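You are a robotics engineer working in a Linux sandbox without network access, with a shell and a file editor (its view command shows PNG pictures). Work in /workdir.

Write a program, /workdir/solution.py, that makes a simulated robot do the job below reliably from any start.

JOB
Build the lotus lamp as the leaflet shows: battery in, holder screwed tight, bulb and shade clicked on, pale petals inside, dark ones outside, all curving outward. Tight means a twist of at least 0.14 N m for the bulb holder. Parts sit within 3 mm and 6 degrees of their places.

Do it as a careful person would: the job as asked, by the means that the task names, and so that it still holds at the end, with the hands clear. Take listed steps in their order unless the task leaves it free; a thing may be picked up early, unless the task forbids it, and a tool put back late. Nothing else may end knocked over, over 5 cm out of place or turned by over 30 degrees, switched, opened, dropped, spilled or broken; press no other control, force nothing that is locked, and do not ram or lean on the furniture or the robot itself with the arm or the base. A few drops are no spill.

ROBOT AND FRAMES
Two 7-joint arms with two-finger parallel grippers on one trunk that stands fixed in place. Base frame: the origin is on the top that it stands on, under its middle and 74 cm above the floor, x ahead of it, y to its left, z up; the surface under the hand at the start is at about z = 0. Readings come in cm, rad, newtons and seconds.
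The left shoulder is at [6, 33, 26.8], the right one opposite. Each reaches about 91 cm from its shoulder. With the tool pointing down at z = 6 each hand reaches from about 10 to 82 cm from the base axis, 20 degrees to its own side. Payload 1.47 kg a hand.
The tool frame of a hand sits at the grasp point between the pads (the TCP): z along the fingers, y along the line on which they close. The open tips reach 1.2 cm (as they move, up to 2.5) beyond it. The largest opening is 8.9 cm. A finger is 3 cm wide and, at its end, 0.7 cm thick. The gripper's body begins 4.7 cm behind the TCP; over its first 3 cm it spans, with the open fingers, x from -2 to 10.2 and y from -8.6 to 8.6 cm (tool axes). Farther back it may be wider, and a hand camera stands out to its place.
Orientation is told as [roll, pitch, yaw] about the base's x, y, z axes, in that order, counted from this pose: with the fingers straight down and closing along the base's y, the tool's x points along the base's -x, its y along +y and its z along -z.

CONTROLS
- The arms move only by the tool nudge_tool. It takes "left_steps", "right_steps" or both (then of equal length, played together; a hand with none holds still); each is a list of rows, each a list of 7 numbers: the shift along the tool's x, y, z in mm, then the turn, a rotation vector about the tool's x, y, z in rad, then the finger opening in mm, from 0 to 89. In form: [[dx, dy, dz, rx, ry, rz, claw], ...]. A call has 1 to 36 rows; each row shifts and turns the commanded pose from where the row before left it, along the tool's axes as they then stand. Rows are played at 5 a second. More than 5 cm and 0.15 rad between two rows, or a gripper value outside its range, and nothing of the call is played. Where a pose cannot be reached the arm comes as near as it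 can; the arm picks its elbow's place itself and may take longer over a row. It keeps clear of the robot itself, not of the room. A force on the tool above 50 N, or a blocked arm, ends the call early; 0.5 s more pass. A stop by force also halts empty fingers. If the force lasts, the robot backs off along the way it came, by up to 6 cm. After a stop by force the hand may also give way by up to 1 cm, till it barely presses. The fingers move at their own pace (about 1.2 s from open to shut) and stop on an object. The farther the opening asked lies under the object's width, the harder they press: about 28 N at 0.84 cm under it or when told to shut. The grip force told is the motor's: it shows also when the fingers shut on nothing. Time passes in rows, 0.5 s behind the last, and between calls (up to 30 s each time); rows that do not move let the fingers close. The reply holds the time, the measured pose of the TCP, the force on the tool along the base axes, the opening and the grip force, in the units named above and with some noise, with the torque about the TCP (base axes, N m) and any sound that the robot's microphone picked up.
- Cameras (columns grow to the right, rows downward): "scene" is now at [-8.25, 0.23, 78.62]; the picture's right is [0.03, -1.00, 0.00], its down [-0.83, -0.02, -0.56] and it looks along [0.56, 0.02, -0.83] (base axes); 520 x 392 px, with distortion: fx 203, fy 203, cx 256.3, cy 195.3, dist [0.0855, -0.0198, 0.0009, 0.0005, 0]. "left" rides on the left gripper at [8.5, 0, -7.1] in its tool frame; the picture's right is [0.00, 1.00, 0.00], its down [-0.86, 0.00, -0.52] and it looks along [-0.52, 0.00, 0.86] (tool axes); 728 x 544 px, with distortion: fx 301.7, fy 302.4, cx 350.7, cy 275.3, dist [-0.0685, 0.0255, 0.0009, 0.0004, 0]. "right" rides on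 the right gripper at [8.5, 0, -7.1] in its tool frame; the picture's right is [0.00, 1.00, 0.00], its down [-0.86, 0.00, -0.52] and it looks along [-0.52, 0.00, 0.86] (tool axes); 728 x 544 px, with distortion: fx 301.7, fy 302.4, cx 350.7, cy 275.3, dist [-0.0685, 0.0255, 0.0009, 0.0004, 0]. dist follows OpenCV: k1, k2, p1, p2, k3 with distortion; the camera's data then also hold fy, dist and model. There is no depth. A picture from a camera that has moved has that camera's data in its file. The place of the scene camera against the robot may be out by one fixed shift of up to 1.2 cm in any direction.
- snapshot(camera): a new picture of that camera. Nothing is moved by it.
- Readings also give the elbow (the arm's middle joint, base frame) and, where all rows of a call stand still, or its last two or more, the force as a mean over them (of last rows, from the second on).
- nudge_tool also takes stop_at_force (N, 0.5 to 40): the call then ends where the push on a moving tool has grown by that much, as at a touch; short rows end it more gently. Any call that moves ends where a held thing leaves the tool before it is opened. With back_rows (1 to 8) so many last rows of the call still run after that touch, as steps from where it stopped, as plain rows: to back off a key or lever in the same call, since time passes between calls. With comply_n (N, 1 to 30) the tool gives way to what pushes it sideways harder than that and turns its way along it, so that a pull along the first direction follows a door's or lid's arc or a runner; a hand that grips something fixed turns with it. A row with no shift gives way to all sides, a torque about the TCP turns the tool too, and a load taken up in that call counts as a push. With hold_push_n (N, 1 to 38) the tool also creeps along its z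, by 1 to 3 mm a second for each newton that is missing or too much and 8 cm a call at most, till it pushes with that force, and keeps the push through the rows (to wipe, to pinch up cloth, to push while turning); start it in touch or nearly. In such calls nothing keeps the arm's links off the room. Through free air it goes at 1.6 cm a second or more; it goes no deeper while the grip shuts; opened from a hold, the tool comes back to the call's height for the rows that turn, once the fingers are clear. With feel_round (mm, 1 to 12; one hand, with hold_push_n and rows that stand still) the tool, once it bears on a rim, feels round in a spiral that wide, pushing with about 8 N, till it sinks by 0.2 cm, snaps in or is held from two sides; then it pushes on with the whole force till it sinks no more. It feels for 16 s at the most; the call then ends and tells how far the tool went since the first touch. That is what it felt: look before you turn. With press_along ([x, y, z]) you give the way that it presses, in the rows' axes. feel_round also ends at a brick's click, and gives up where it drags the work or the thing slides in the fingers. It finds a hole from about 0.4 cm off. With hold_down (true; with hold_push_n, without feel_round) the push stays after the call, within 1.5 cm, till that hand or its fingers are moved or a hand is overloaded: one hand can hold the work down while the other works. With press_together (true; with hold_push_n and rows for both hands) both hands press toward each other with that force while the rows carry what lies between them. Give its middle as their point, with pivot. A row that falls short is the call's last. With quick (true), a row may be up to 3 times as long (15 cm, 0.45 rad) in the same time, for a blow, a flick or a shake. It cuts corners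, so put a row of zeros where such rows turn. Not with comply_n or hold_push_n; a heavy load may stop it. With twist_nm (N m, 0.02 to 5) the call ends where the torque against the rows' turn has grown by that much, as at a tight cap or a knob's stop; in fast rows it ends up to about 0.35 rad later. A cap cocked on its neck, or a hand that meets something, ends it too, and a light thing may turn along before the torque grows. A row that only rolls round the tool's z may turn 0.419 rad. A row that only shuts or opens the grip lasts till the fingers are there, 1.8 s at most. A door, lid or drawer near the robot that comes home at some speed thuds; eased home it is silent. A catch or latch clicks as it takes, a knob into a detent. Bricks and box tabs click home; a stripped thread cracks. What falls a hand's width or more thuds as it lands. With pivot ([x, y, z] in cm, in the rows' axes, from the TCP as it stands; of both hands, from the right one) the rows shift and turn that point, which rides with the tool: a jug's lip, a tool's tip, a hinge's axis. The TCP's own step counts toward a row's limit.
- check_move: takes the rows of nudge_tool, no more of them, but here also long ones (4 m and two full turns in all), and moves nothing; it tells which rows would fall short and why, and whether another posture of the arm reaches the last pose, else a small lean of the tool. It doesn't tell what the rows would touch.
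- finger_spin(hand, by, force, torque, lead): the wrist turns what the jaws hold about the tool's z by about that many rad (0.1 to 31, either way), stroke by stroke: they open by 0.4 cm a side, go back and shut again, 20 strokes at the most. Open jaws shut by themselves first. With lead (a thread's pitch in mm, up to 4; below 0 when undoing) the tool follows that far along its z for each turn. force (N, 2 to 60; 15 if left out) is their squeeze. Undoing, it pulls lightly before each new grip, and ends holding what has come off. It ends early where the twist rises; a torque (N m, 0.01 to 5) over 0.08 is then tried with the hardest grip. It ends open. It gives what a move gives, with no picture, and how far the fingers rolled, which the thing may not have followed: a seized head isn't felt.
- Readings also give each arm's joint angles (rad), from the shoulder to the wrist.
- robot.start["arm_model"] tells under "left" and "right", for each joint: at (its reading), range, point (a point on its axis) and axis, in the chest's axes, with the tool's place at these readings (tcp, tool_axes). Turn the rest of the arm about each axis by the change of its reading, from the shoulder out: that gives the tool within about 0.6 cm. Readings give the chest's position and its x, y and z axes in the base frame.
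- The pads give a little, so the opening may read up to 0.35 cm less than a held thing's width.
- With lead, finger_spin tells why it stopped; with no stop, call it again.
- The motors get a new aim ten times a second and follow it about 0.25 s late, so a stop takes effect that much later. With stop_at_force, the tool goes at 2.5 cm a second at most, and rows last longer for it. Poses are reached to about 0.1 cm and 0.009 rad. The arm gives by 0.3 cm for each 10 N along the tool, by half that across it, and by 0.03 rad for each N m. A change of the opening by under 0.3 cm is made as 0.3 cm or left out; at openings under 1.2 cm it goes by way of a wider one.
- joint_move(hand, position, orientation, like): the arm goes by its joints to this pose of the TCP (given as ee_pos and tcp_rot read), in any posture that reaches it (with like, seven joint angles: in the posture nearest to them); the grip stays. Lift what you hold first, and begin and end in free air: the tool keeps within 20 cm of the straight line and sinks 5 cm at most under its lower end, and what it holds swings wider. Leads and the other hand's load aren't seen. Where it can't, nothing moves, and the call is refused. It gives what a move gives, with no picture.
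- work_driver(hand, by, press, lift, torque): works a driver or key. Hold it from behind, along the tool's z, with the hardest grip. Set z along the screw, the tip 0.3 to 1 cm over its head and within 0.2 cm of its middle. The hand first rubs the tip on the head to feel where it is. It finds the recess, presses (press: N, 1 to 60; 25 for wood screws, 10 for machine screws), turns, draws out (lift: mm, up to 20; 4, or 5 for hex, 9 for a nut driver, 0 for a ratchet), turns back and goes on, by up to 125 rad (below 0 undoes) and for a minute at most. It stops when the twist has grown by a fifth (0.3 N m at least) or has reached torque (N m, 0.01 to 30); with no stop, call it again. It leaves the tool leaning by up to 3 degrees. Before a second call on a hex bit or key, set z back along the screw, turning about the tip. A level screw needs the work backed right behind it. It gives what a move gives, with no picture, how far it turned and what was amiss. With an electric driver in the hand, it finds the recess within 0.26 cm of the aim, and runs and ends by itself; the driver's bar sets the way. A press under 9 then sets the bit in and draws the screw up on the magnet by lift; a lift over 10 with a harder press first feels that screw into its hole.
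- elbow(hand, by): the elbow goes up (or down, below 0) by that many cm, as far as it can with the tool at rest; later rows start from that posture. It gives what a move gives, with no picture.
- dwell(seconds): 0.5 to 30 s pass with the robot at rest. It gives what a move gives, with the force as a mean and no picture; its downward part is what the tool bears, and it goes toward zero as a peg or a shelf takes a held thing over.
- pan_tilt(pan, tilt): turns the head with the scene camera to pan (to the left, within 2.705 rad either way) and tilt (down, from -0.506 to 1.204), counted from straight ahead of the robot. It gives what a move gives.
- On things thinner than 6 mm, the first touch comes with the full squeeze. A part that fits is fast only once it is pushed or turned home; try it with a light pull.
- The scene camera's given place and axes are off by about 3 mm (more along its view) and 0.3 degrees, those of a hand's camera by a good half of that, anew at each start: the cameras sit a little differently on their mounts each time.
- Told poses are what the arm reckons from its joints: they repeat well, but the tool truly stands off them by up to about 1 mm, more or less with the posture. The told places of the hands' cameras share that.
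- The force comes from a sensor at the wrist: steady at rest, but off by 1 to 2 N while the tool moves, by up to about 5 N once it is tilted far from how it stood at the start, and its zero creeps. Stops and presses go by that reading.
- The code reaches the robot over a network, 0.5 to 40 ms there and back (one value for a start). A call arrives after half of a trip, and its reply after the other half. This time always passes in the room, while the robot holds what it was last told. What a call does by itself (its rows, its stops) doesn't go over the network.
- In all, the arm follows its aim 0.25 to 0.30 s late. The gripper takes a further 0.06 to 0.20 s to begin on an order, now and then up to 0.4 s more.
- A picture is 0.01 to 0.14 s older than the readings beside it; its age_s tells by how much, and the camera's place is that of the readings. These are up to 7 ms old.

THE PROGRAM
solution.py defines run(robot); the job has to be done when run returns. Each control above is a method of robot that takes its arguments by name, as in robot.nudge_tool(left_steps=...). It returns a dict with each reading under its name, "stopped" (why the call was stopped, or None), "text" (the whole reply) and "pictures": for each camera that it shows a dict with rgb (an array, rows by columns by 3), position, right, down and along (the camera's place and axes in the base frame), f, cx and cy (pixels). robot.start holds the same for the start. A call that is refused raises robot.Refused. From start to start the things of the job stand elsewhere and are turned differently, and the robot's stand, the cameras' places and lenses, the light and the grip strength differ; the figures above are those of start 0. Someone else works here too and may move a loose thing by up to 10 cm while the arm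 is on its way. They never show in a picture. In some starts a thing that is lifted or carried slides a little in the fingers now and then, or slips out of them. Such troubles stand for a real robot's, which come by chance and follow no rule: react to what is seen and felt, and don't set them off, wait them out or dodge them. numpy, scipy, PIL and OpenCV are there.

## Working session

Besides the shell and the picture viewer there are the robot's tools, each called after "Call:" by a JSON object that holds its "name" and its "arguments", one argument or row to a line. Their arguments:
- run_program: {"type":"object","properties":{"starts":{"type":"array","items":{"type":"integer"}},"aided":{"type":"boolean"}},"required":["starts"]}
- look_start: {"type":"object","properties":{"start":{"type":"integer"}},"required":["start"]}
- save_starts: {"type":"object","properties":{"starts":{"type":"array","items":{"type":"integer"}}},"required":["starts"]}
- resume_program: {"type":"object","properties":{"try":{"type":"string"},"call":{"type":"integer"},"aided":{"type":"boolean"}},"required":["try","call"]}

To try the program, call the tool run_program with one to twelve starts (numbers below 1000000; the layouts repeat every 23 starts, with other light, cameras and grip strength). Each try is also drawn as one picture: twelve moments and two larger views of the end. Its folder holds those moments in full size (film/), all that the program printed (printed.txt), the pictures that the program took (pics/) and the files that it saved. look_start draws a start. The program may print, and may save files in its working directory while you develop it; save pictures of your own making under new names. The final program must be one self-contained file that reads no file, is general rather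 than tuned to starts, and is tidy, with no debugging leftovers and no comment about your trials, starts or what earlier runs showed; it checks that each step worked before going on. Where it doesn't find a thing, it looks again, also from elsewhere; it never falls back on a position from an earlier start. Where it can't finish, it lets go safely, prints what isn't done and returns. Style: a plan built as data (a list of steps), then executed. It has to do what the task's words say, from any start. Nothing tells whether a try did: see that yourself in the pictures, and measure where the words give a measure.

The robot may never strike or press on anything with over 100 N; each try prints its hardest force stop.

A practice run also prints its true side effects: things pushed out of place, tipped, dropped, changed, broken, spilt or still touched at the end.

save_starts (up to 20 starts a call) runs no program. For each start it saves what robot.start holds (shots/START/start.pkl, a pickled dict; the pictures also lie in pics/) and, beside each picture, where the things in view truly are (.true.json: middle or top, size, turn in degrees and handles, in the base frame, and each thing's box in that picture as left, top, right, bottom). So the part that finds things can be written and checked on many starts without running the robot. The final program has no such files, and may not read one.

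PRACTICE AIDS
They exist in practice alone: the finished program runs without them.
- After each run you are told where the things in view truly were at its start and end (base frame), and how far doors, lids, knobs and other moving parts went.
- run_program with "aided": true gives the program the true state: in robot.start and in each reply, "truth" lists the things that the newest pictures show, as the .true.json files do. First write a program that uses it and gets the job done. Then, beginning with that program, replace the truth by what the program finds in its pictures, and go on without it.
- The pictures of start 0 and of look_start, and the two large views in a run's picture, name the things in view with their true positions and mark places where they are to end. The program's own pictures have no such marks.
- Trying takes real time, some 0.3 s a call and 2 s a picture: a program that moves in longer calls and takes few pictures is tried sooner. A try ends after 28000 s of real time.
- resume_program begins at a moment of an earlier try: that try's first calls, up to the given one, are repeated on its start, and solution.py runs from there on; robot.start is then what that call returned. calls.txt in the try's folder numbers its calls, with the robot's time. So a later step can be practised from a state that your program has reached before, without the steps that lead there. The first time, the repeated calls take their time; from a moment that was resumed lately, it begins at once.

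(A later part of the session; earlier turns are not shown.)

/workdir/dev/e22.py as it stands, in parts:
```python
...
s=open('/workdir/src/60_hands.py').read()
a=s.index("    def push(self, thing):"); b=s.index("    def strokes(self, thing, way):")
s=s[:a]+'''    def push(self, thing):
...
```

Call:
{"name": "run_program", "arguments": {
  "starts": [1624,1628,1632,1610]
}}

```text
start 1624: the program ran to its end; ended at 1386 s after 941 calls; force stops 0; side effects: none; picture: runs/052_start1624/film.png
truly, at the start (base frame, cm): battery pack middle [55.5, -16.7, 2.6], turned -165.0 degrees; pale lamp petal middle [37.1, -9.8, 1.4], turned -120.0 degrees; pale lamp petal middle [47.6, -25.1, 1.9], turned -22.0 degrees; pale lamp petal middle [59.1, -33.5, 1.4], turned -145.0 degrees; pale lamp petal middle [44.2, -12.0, 1.8], turned -128.0 degrees; pale lamp petal middle [51.1, -37.7, 1.7], turned -148.0 degrees; pale lamp petal middle [60.5, -7.7, 1.4], turned -69.0 degrees; pale lamp petal middle [59.6, -23.4, 1.4], turned 148.0 degrees; pale lamp petal middle [35.1, -38.1, 1.3], turned 120.0 degrees; dark lamp petal middle [50.1, 22.0, 7.1], turned 90.0 degrees; dark lamp petal middle [60.7, 24.7, 2.0], turned 48.0 degrees; dark lamp petal middle [32.4, 43.8, 1.2], turned -26.0 degrees; dark lamp petal middle [42.7, 14.8, 2.8], turned -163.0 degrees; dark lamp petal middle [57.8, 30.8, 2.2], turned 158.0 degrees; dark lamp petal middle [41.9, 38.0, 7.1], turned 90.0 degrees; dark lamp petal middle [55.1, 14.6, 1.6], turned 54.0 degrees
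truly, at the end (base frame, cm): pale lamp petal middle [44.1, 7.9, 8.6], turned 0.0 degrees; pale lamp petal middle [48.2, -2.1, 8.6], turned -135.0 degrees; pale lamp petal middle [48.2, 6.2, 8.6], turned -45.0 degrees; pale lamp petal middle [49.9, 2.0, 8.6], turned -90.0 degrees; pale lamp petal middle [39.9, 6.2, 8.6], turned 45.0 degrees; pale lamp petal middle [38.2, 2.0, 8.6], turned 90.0 degrees; pale lamp petal middle [44.0, -3.9, 8.6], turned 180.0 degrees; pale lamp petal middle [39.9, -2.1, 8.6], turned 135.0 degrees; dark lamp petal middle [40.4, 10.9, 9.1], turned 22.0 degrees; dark lamp petal middle [47.7, 10.9, 9.1], turned -23.0 degrees; dark lamp petal middle [47.7, -6.9, 9.1], turned -158.0 degrees; dark lamp petal middle [52.9, -1.6, 9.1], turned -113.0 degrees; dark lamp petal middle [35.2, 5.7, 9.1], turned 67.0 degrees; dark lamp petal middle [35.2, -1.7, 9.1], turned 112.0 degrees; dark lamp petal middle [52.9, 5.7, 9.1], turned -68.0 degrees; dark lamp petal middle [40.4, -6.9, 9.1], turned 157.0 degrees
The lamp is built.

start 1628: the program ran to its end; ended at 1664 s after 1153 calls; force stops 0; side effects: none; picture: runs/052_start1628/film.png
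truly, at the start (base frame, cm): battery pack middle [57.6, 4.5, 2.6], turned -6.0 degrees; pale lamp petal middle [39.0, -12.3, 1.5], turned 115.0 degrees; pale lamp petal middle [41.7, -28.8, 2.2], turned 162.0 degrees; pale lamp petal middle [49.7, -29.7, 2.2], turned 148.0 degrees; pale lamp petal middle [60.1, -7.3, 1.4], turned -174.0 degrees; pale lamp petal middle [39.5, -20.4, 1.5], turned 2.0 degrees; pale lamp petal middle [41.4, -38.3, 1.4], turned 77.0 degrees; pale lamp petal middle [33.4, -23.9, 2.0], turned 115.0 degrees; pale lamp petal middle [33.4, -36.7, 2.0], turned 103.0 degrees; dark lamp petal middle [45.2, 17.0, 1.6], turned 148.0 degrees; dark lamp petal middle [58.8, 27.8, 1.8], turned 3.0 degrees; dark lamp petal middle [43.3, 33.8, 3.1], turned -158.0 degrees; dark lamp petal middle [55.1, 11.3, 2.5], turned 133.0 degrees; dark lamp petal middle [31.0, 24.0, 1.6], turned 176.0 degrees; dark lamp petal middle [29.2, 36.1, 1.6], turned 153.0 degrees; dark lamp petal middle [38.5, 25.0, 2.4], turned 7.0 degrees
truly, at the end (base frame, cm): pale lamp petal middle [48.2, -2.3, 8.6], turned -135.0 degrees; pale lamp petal middle [38.2, 1.9, 8.6], turned 90.0 degrees; pale lamp petal middle [44.0, -4.0, 8.6], turned 180.0 degrees; pale lamp petal middle [49.9, 1.8, 8.6], turned -90.0 degrees; pale lamp petal middle [39.9, -2.2, 8.6], turned 135.0 degrees; pale lamp petal middle [39.9, 6.1, 8.6], turned 45.0 degrees; pale lamp petal middle [44.1, 7.8, 8.6], turned 0.0 degrees; pale lamp petal middle [48.2, 6.0, 8.6], turned -45.0 degrees; dark lamp petal middle [52.9, 5.5, 9.1], turned -68.0 degrees; dark lamp petal middle [35.2, -1.7, 9.1], turned 112.0 degrees; dark lamp petal middle [47.6, -7.0, 9.1], turned -158.0 degrees; dark lamp petal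 middle [40.5, 10.8, 9.1], turned 22.0 degrees; dark lamp petal middle [40.3, -6.9, 9.1], turned 157.0 degrees; dark lamp petal middle [47.8, 10.7, 9.1], turned -23.0 degrees; dark lamp petal middle [52.9, -1.8, 9.1], turned -113.0 degrees; dark lamp petal middle [35.2, 5.7, 9.1], turned 67.0 degrees
pale petal in socket 8: the pale petal was missed
dark petal in socket 5: the dark petal was missed
dark petal in socket 8: the dark petal was missed
dark petal in socket 8: the dark petal has slipped out of the right hand
dark petal in socket 8: the left hand finds no way to the lamp
The lamp is built.

start 1632: the program ran to its end; ended at 1613 s after 1101 calls; force stops 0; side effects: none; picture: runs/052_start1632/film.png
truly, at the start (base frame, cm): battery pack middle [58.4, -4.6, 2.6], turned -24.0 degrees; pale lamp petal middle [36.4, -37.2, 1.4], turned -77.0 degrees; pale lamp petal middle [41.7, -13.0, 2.1], turned 19.0 degrees; pale lamp petal middle [58.6, -19.3, 1.4], turned -44.0 degrees; pale lamp petal middle [59.1, -37.3, 1.4], turned -118.0 degrees; pale lamp petal middle [42.3, -21.9, 1.4], turned 83.0 degrees; pale lamp petal middle [47.1, -11.6, 1.4], turned -127.0 degrees; pale lamp petal middle [43.9, -29.4, 1.9], turned 115.0 degrees; pale lamp petal middle [30.2, -25.6, 1.6], turned 65.0 degrees; dark lamp petal middle [64.9, 24.3, 1.0], turned -75.0 degrees; dark lamp petal middle [46.5, 27.4, 2.5], turned -173.0 degrees; dark lamp petal middle [57.9, 8.0, 1.7], turned -177.0 degrees; dark lamp petal middle [50.4, 17.4, 2.2], turned -175.0 degrees; dark lamp petal middle [50.5, 42.1, 2.1], turned 54.0 degrees; dark lamp petal middle [47.3, 45.9, 0.7], turned -84.0 degrees; dark lamp petal middle [59.8, 0.8, 1.5], turned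 124.0 degrees
truly, at the end (base frame, cm): pale lamp petal middle [44.1, -3.9, 8.6], turned 180.0 degrees; pale lamp petal middle [39.9, 6.1, 8.6], turned 45.0 degrees; pale lamp petal middle [50.0, 1.9, 8.6], turned -90.0 degrees; pale lamp petal middle [48.2, 6.1, 8.6], turned -45.0 degrees; pale lamp petal middle [48.2, -2.2, 8.6], turned -135.0 degrees; pale lamp petal middle [39.9, -2.2, 8.6], turned 135.0 degrees; pale lamp petal middle [38.2, 2.0, 8.6], turned 90.0 degrees; pale lamp petal middle [44.1, 7.8, 8.6], turned 0.0 degrees; dark lamp petal middle [40.4, -6.9, 9.1], turned 157.0 degrees; dark lamp petal middle [35.2, -1.6, 9.1], turned 112.0 degrees; dark lamp petal middle [53.0, 5.6, 9.1], turned -68.0 degrees; dark lamp petal middle [40.5, 10.9, 9.1], turned 22.0 degrees; dark lamp petal middle [47.7, -6.9, 9.1], turned -158.0 degrees; dark lamp petal middle [53.0, -1.6, 9.1], turned -113.0 degrees; dark lamp petal middle [35.2, 5.7, 9.1], turned 67.0 degrees; dark lamp petal middle [47.8, 10.8, 9.1], turned -23.0 degrees
dark petal in socket 3: the dark petal does not go in
dark petal in socket 7: the dark petal seems to have moved
dark petal in socket 2: the dark petal has slipped out of the left hand
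The lamp is built.

start 1610: the program ran to its end; ended at 1432 s after 977 calls; force stops 0; side effects: none; picture: runs/052_start1610/film.png
truly, at the start (base frame, cm): battery pack middle [35.7, -37.6, 2.6], turned -76.0 degrees; pale lamp petal middle [56.4, -41.6, 1.2], turned 150.0 degrees; pale lamp petal middle [35.7, -19.8, 2.3], turned 24.0 degrees; pale lamp petal middle [48.1, -40.0, 1.3], turned 19.0 degrees; pale lamp petal middle [61.4, 6.6, 1.4], turned -147.0 degrees; pale lamp petal middle [60.9, -4.6, 1.4], turned -157.0 degrees; pale lamp petal middle [61.7, -19.1, 1.4], turned -15.0 degrees; pale lamp petal middle [51.2, -14.3, 2.2], turned -178.0 degrees; pale lamp petal middle [39.1, -25.9, 1.4], turned 10.0 degrees; dark lamp petal middle [51.2, 7.5, 2.8], turned 165.0 degrees; dark lamp petal middle [49.1, 22.7, 3.1], turned 54.0 degrees; dark lamp petal middle [52.4, 30.2, 3.2], turned 177.0 degrees; dark lamp petal middle [38.1, 20.0, 2.6], turned -15.0 degrees; dark lamp petal middle [41.9, 25.0, 7.1], turned 90.0 degrees; dark lamp petal middle [37.6, 41.6, 1.0], turned 47.0 degrees; dark lamp petal middle [32.1, 31.2, 1.8], turned 13.0 degrees
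truly, at the end (base frame, cm): pale lamp petal middle [48.2, -7.2, 8.6], turned -135.0 degrees; pale lamp petal middle [38.2, -3.0, 8.6], turned 90.0 degrees; pale lamp petal middle [39.9, -7.2, 8.6], turned 135.0 degrees; pale lamp petal middle [44.0, -8.9, 8.6], turned 180.0 degrees; pale lamp petal middle [44.0, 2.8, 8.6], turned 0.0 degrees; pale lamp petal middle [39.9, 1.1, 8.6], turned 45.0 degrees; pale lamp petal middle [49.9, -3.1, 8.6], turned -90.0 degrees; pale lamp petal middle [48.2, 1.1, 8.6], turned -45.0 degrees; dark lamp petal middle [52.9, 0.6, 9.1], turned -68.0 degrees; dark lamp petal middle [35.2, -6.7, 9.1], turned 112.0 degrees; dark lamp petal middle [40.4, 5.8, 9.1], turned 22.0 degrees; dark lamp petal middle [47.7, 5.8, 9.1], turned -23.0 degrees; dark lamp petal middle [47.7, -11.9, 9.1], turned -158.0 degrees; dark lamp petal middle [52.9, -6.8, 9.1], turned -113.0 degrees; dark lamp petal middle [35.2, 0.7, 9.1], turned 67.0 degrees; dark lamp petal middle [40.3, -11.9, 9.1], turned 157.0 degrees
dark petal in socket 7: the dark petal seems to have moved
The lamp is built.
```

```bash
cd /workdir && uptime && nproc && ls -la --time-style=full-iso runs/052_* | grep -E "runs/|film.png|printed|calls" ; cat dev/t_71.py
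```

```text
 06:47:18 up 22:57,  0 users,  load average: 0.07, 0.09, 0.12
2
runs/052_start1610:
-rw-r--r--   1 agent agent   22097 1970-01-01 00:00:00.000000000 +0000 calls.txt
-rw-r--r--   1 agent agent 1395124 1970-01-01 00:00:00.000000000 +0000 film.png
-rw-r--r--   1 agent agent      78 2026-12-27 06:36:33.522176181 +0000 printed.txt
runs/052_start1624:
-rw-r--r--   1 agent agent   21251 1970-01-01 00:00:00.000000000 +0000 calls.txt
-rw-r--r--   1 agent agent 1404709 1970-01-01 00:00:00.000000000 +0000 film.png
-rw-r--r--   1 agent agent      19 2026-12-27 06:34:15.862170375 +0000 printed.txt
runs/052_start1628:
-rw-r--r--   1 agent agent   26421 1970-01-01 00:00:00.000000000 +0000 calls.txt
-rw-r--r--   1 agent agent 1376760 1970-01-01 00:00:00.000000000 +0000 film.png
-rw-r--r--   1 agent agent     305 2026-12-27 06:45:30.150198815 +0000 printed.txt
runs/052_start1632:
-rw-r--r--   1 agent agent   25116 1970-01-01 00:00:00.000000000 +0000 calls.txt
-rw-r--r--   1 agent agent 1400789 1970-01-01 00:00:00.000000000 +0000 film.png
-rw-r--r--   1 agent agent     204 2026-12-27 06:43:27.402193638 +0000 printed.txt
import glob
from PIL import Image,ImageDraw
runs=sorted(d for d in glob.glob('/workdir/runs/049_start*'))
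A=Image.new('RGB',(4*400,3*300));B=Image.new('RGB',(4*400,3*300))
for i,r in enumerate(runs):
    p=sorted(glob.glob(r+'/pics/*.png'),key=lambda s:int(s.split('/')[-1].split('_')[0]))[-1]
    im=Image.open(p).convert('RGB').resize((400,300),Image.LANCZOS);ImageDraw.Draw(im).text((4,4),r[-4:],fill=(0,255,0));A.paste(im,(i%4*400,i//4*300))
    im=Image.open(sorted(glob.glob(r+'/film/*.png'))[-1]).convert('RGB');w,h=im.size
    im=im.crop((int(w*.22),int(h*.24),int(w*.78),int(h*.80))).resize((400,300),Image.LANCZOS);ImageDraw.Draw(im).text((4,4),r[-4:],fill=(0,255,0));B.paste(im,(i%4*400,i//4*300))
A.save('/workdir/v/a.png');B.save('/workdir/v/b.png')
```

```bash
cd /workdir && cat > dev/t_72.py <<'E'
import glob
from PIL import Image,ImageDraw
runs=sorted(glob.glob('/workdir/runs/050_start*'))+sorted(glob.glob('/workdir/runs/052_start*'))
A=Image.new('RGB',(4*400,4*300));B=Image.new('RGB',(4*400,4*300))
for i,r in enumerate(runs):
    p=sorted(glob.glob(r+'/pics/*.png'),key=lambda s:int(s.split('/')[-1].split('_')[0]))[-1]
    im=Image.open(p).convert('RGB').resize((400,300),Image.LANCZOS);ImageDraw.Draw(im).text((4,4),r[-4:],fill=(0,255,0));A.paste(im,(i%4*400,i//4*300))
    im=Image.open(sorted(glob.glob(r+'/film/*.png'))[-1]).convert('RGB');w,h=im.size
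    im=im.crop((int(w*.22),int(h*.24),int(w*.78),int(h*.80))).resize((400,300),Image.LANCZOS);ImageDraw.Draw(im).text((4,4),r[-4:],fill=(0,255,0));B.paste(im,(i%4*400,i//4*300))
A.save('/workdir/v/a.png');B.save('/workdir/v/b.png')
E
python3 dev/t_72.py; for r in runs/050_start* runs/052_start*; do echo "$r calls=$(wc -l < $r/calls.txt) pics=$(ls $r/pics/*.png | wc -l) last: $(tail -1 $r/calls.txt)"; done; for r in runs/050_start139[2-8] runs/050_start1402 runs/052_start*; do echo "== $r"; cat $r/printed.txt; done
```

```text
runs/050_start1380 calls=890 pics=210 last: 890 1310.5 s joint_move
runs/050_start1381 calls=1019 pics=237 last: 1019 1511.6 s joint_move
runs/050_start1384 calls=911 pics=212 last: 911 1345.9 s joint_move
runs/050_start1387 calls=932 pics=219 last: 932 1422.3 s joint_move
runs/050_start1388 calls=1164 pics=282 last: 1164 1773.8 s joint_move
runs/050_start1391 calls=969 pics=224 last: 969 1430.0 s joint_move
runs/050_start1392 calls=969 pics=225 last: 969 1488.5 s joint_move
runs/050_start1393 calls=949 pics=226 last: 949 1425.5 s joint_move
runs/050_start1394 calls=913 pics=208 last: 913 1324.2 s joint_move
runs/050_start1396 calls=1039 pics=243 last: 1039 1551.4 s joint_move
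runs/050_start1398 calls=1206 pics=295 last: 1206 1775.6 s joint_move
runs/050_start1402 calls=1072 pics=259 last: 1072 1586.9 s joint_move
runs/052_start1610 calls=973 pics=216 last: 973 1432.0 s joint_move
runs/052_start1624 calls=937 pics=210 last: 937 1386.2 s joint_move
runs/052_start1628 calls=1152 pics=268 last: 1152 1664.3 s joint_move
runs/052_start1632 calls=1097 pics=239 last: 1097 1613.5 s joint_move
== runs/050_start1392
dark petal in socket 2: the dark petal was missed
dark petal in socket 2: the left hand finds no way to the dark petal
dark petal in socket 6: the dark petal does not go in
The lamp is built.
== runs/050_start1393
holder screwed tight: the holder seems to have moved
The lamp is built.
== runs/050_start1394
dark petal in socket 2: the left arm was stopped on its way: stopped (left hand): the arm was blocked (upper arm on something outside); the commanded pose is now the measured one
The lamp is built.
== runs/050_start1396
holder screwed tight: the holder is not where it was
pale petal in socket 1: the pale petal does not go in
dark petal in socket 1: the dark petal does not go in
dark petal in socket 6: the dark petal is not where it was
dark petal in socket 6: the dark petal does not go in
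The lamp is built.
== runs/050_start1398
pale petal in socket 1: the pale petal does not go in
pale petal in socket 3: the pale petal does not go in
pale petal in socket 8: the pale petal was missed
dark petal in socket 5: the dark petal was missed
dark petal in socket 8: the dark petal was missed
dark petal in socket 8: the dark petal was missed
dark petal in socket 8: the dark petal was missed
dark petal in socket 8: the dark petal was missed
dark petal in socket 8: the dark petal was missed
dark petal in socket 8: the left hand finds no way to the lamp
The lamp is built.
== runs/050_start1402
bulb clicked on: the bulb does not go in
bulb clicked on: the bulb does not click
dark petal in socket 2: the dark petal seems to have moved
The lamp is built.
== runs/052_start1610
dark petal in socket 7: the dark petal seems to have moved
The lamp is built.
== runs/052_start1624
The lamp is built.
== runs/052_start1628
pale petal in socket 8: the pale petal was missed
dark petal in socket 5: the dark petal was missed
dark petal in socket 8: the dark petal was missed
dark petal in socket 8: the dark petal has slipped out of the right hand
dark petal in socket 8: the left hand finds no way to the lamp
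The lamp is built.
== runs/052_start1632
dark petal in socket 3: the dark petal does not go in
dark petal in socket 7: the dark petal seems to have moved
dark petal in socket 2: the dark petal has slipped out of the left hand
The lamp is built.
```

View /workdir/v/b.png

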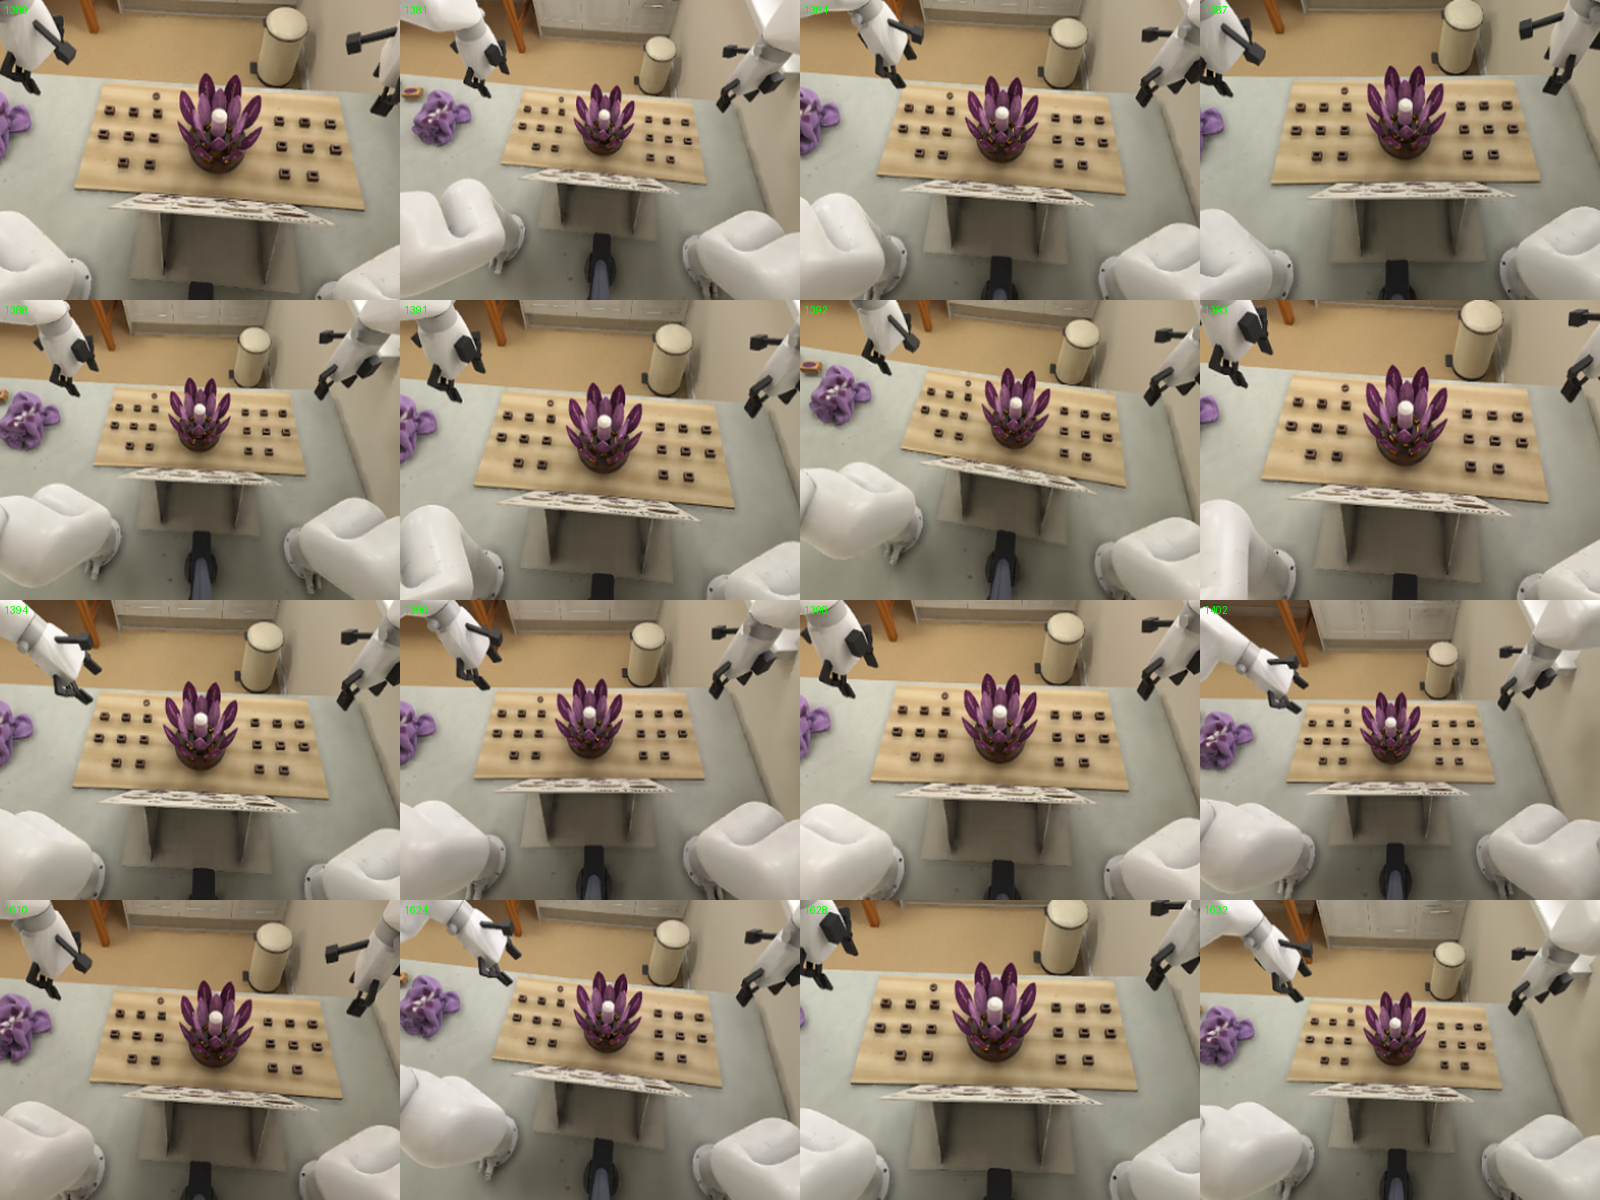

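View /workdir/runs/052_start1628/film.png

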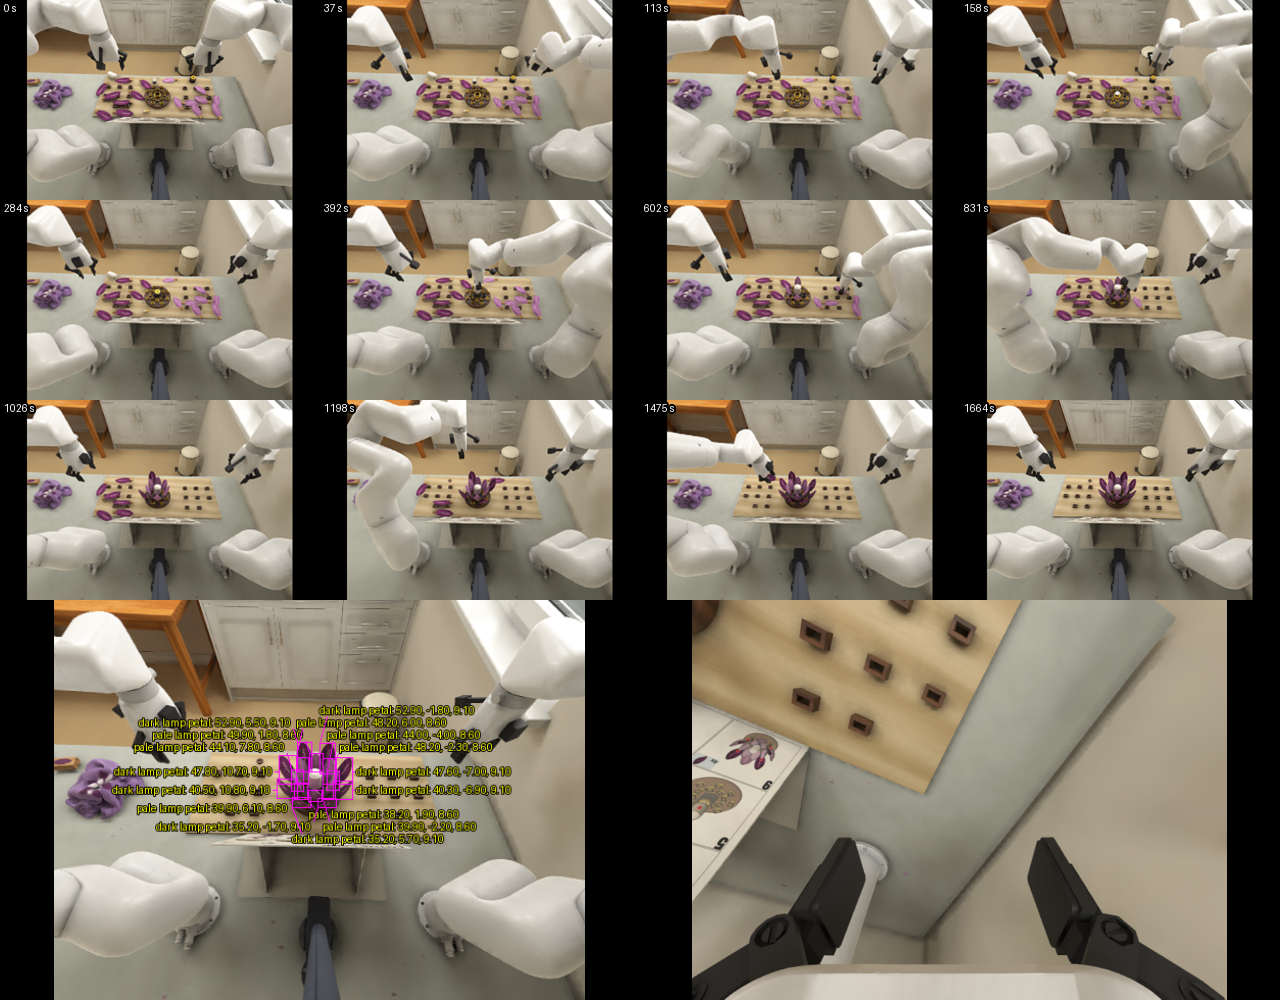

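```bash
cd /workdir && md5sum solution.py dev/clean_052.py && grep -nE "open\(|pickle|imread|imwrite|np\.load|truth|debug|TODO|start [0-9]|trial|^import|^from" solution.py; echo ---; grep -n "print(" solution.py; echo ---; grep -nE "TIGHT|finger_spin|twist_nm" solution.py; echo ---; awk '/def (screw|tighten)/{f=1;c=0} f{print; c++} c>42{f=0}' solution.py | head -90; echo ---; for r in runs/052_start*; do echo $r; grep -n finger_spin $r/calls.txt | head -8; done
```

```text
6a89db35b4be424344adc0e4f7cc75f0  solution.py
6a89db35b4be424344adc0e4f7cc75f0  dev/clean_052.py
5:import copy
6:import functools
7:import itertools
8:from dataclasses import dataclass
10:import cv2
11:import numpy as np
12:from scipy import ndimage
13:from scipy.spatial import cKDTree
14:from scipy.spatial.distance import cdist
15:from scipy.spatial.transform import Rotation
---
2264:                print(f'{step.title}: {trouble}')
2494:                print(f'standing down: {trouble}')
2502:        print(trouble)
2505:    print(f'Not done: {", ".join(left)}.' if left else 'The lamp is built.')
---
2237:TIGHT = 0.25                  # N m
2399:                self.spin(arm, -30, 3 * TIGHT)
2414:        reply = self.body.call('finger_spin', hand=arm.name, by=angle, force=25, torque=torque,
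2426:        arm.slide(arm.target @ turn(EZ, stroke) @ shift(z=PITCH * stroke / (2 * np.pi)), turn_step=0.1, twist_nm=0.1)
2428:            if 0.06 < abs(arm.torque[2] - idle) < TIGHT:
2430:        tight = abs(arm.torque[2] - idle) >= TIGHT
2446:        tight = self.spin(arm, 15.5, TIGHT) or any(self.tighten(arm) for _ in range(5))
---
    def tighten(self, arm, stroke=2.4):
        """Turns the holder on by one stroke, the last of it in small steps; whether the wrist then feels it tight."""
        arm.slide(arm.target @ turn(EZ, min(0, arm.roll_room() - stroke - 0.6)), turn_step=0.3, must=True)
        if not self.fetcher.squeeze(arm, HOLDER_KIND, HOLDER_KIND.width):
            arm.grip(7)
            return False
        idle = arm.torque[2]
        arm.slide(arm.target @ turn(EZ, stroke) @ shift(z=PITCH * stroke / (2 * np.pi)), turn_step=0.1, twist_nm=0.1)
        for _ in range(12):
            if 0.06 < abs(arm.torque[2] - idle) < TIGHT:
                arm.slide(arm.target @ turn(EZ, 0.05))
        tight = abs(arm.torque[2] - idle) >= TIGHT
        arm.grip(7)
        return tight

    def drop_in(self, arm, step):
        thing = self.bench.release(arm)
        self.look_back(arm, thing)
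        height = self.touch(arm, step, LIGHT)
        if abs(height) > 0.3:
            self.take_back(arm, step, thing, height, 'is not at its height')
        return thing

    def screw(self, arm, step):
        thing = self.bench.release(arm)
        arm.grip(7)
        arm.ease(self.hand_on(arm, step, step.rest - 0.1))
        tight = self.spin(arm, 15.5, TIGHT) or any(self.tighten(arm) for _ in range(5))
        self.look_back(arm, thing)
        height = self.touch(arm, step, LIGHT)
        if abs(height) > 0.3 or not tight:
            self.take_back(arm, step, thing, height, 'does not come tight at its height')
        return thing

    def click(self, arm, step):
        thing, snaps = self.bench.release(arm), self.body.snaps
        self.look_back(arm, thing)
        for _ in range(3):
            height = self.touch(arm, step, FIRM)
            if self.body.snaps > snaps:
                return thing
            if abs(height) > 0.4:
                break
        self.take_back(arm, step, thing, height, 'does not click')
        return thing

    def leave(self, arm, step):
        thing = self.bench.release(arm)
        if not self.in_place(step, [self.look_back(arm, thing)]):
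            raise Changed(f'the {step.kind.name} does not stand in its socket', thing.middle)
        return thing

    def in_place(self, step, views):
        home = Thing(step.kind, self.bench.base @ step.seat)
        seen = settle(home, views, (10, 6, 4, 2, 2), (0.2, 0.05))
        return seen.support > 0.25 and filled(seen, views)[1] > 0.5 and np.linalg.norm(seen.middle - home.middle) < 0.8

    def build(self):
        self.bench.locate()
        self.bench.survey()
        for step in PLAN:
            if not self.carry_out(step):
                return

    def stand_down(self):
        """Leaves the hands empty and clear of the lamp."""
---
runs/052_start1610
142:142 272.0 s finger_spin
runs/052_start1624
113:113 235.9 s finger_spin
runs/052_start1628
121:121 240.7 s finger_spin
runs/052_start1632
134:134 261.2 s finger_spin
```

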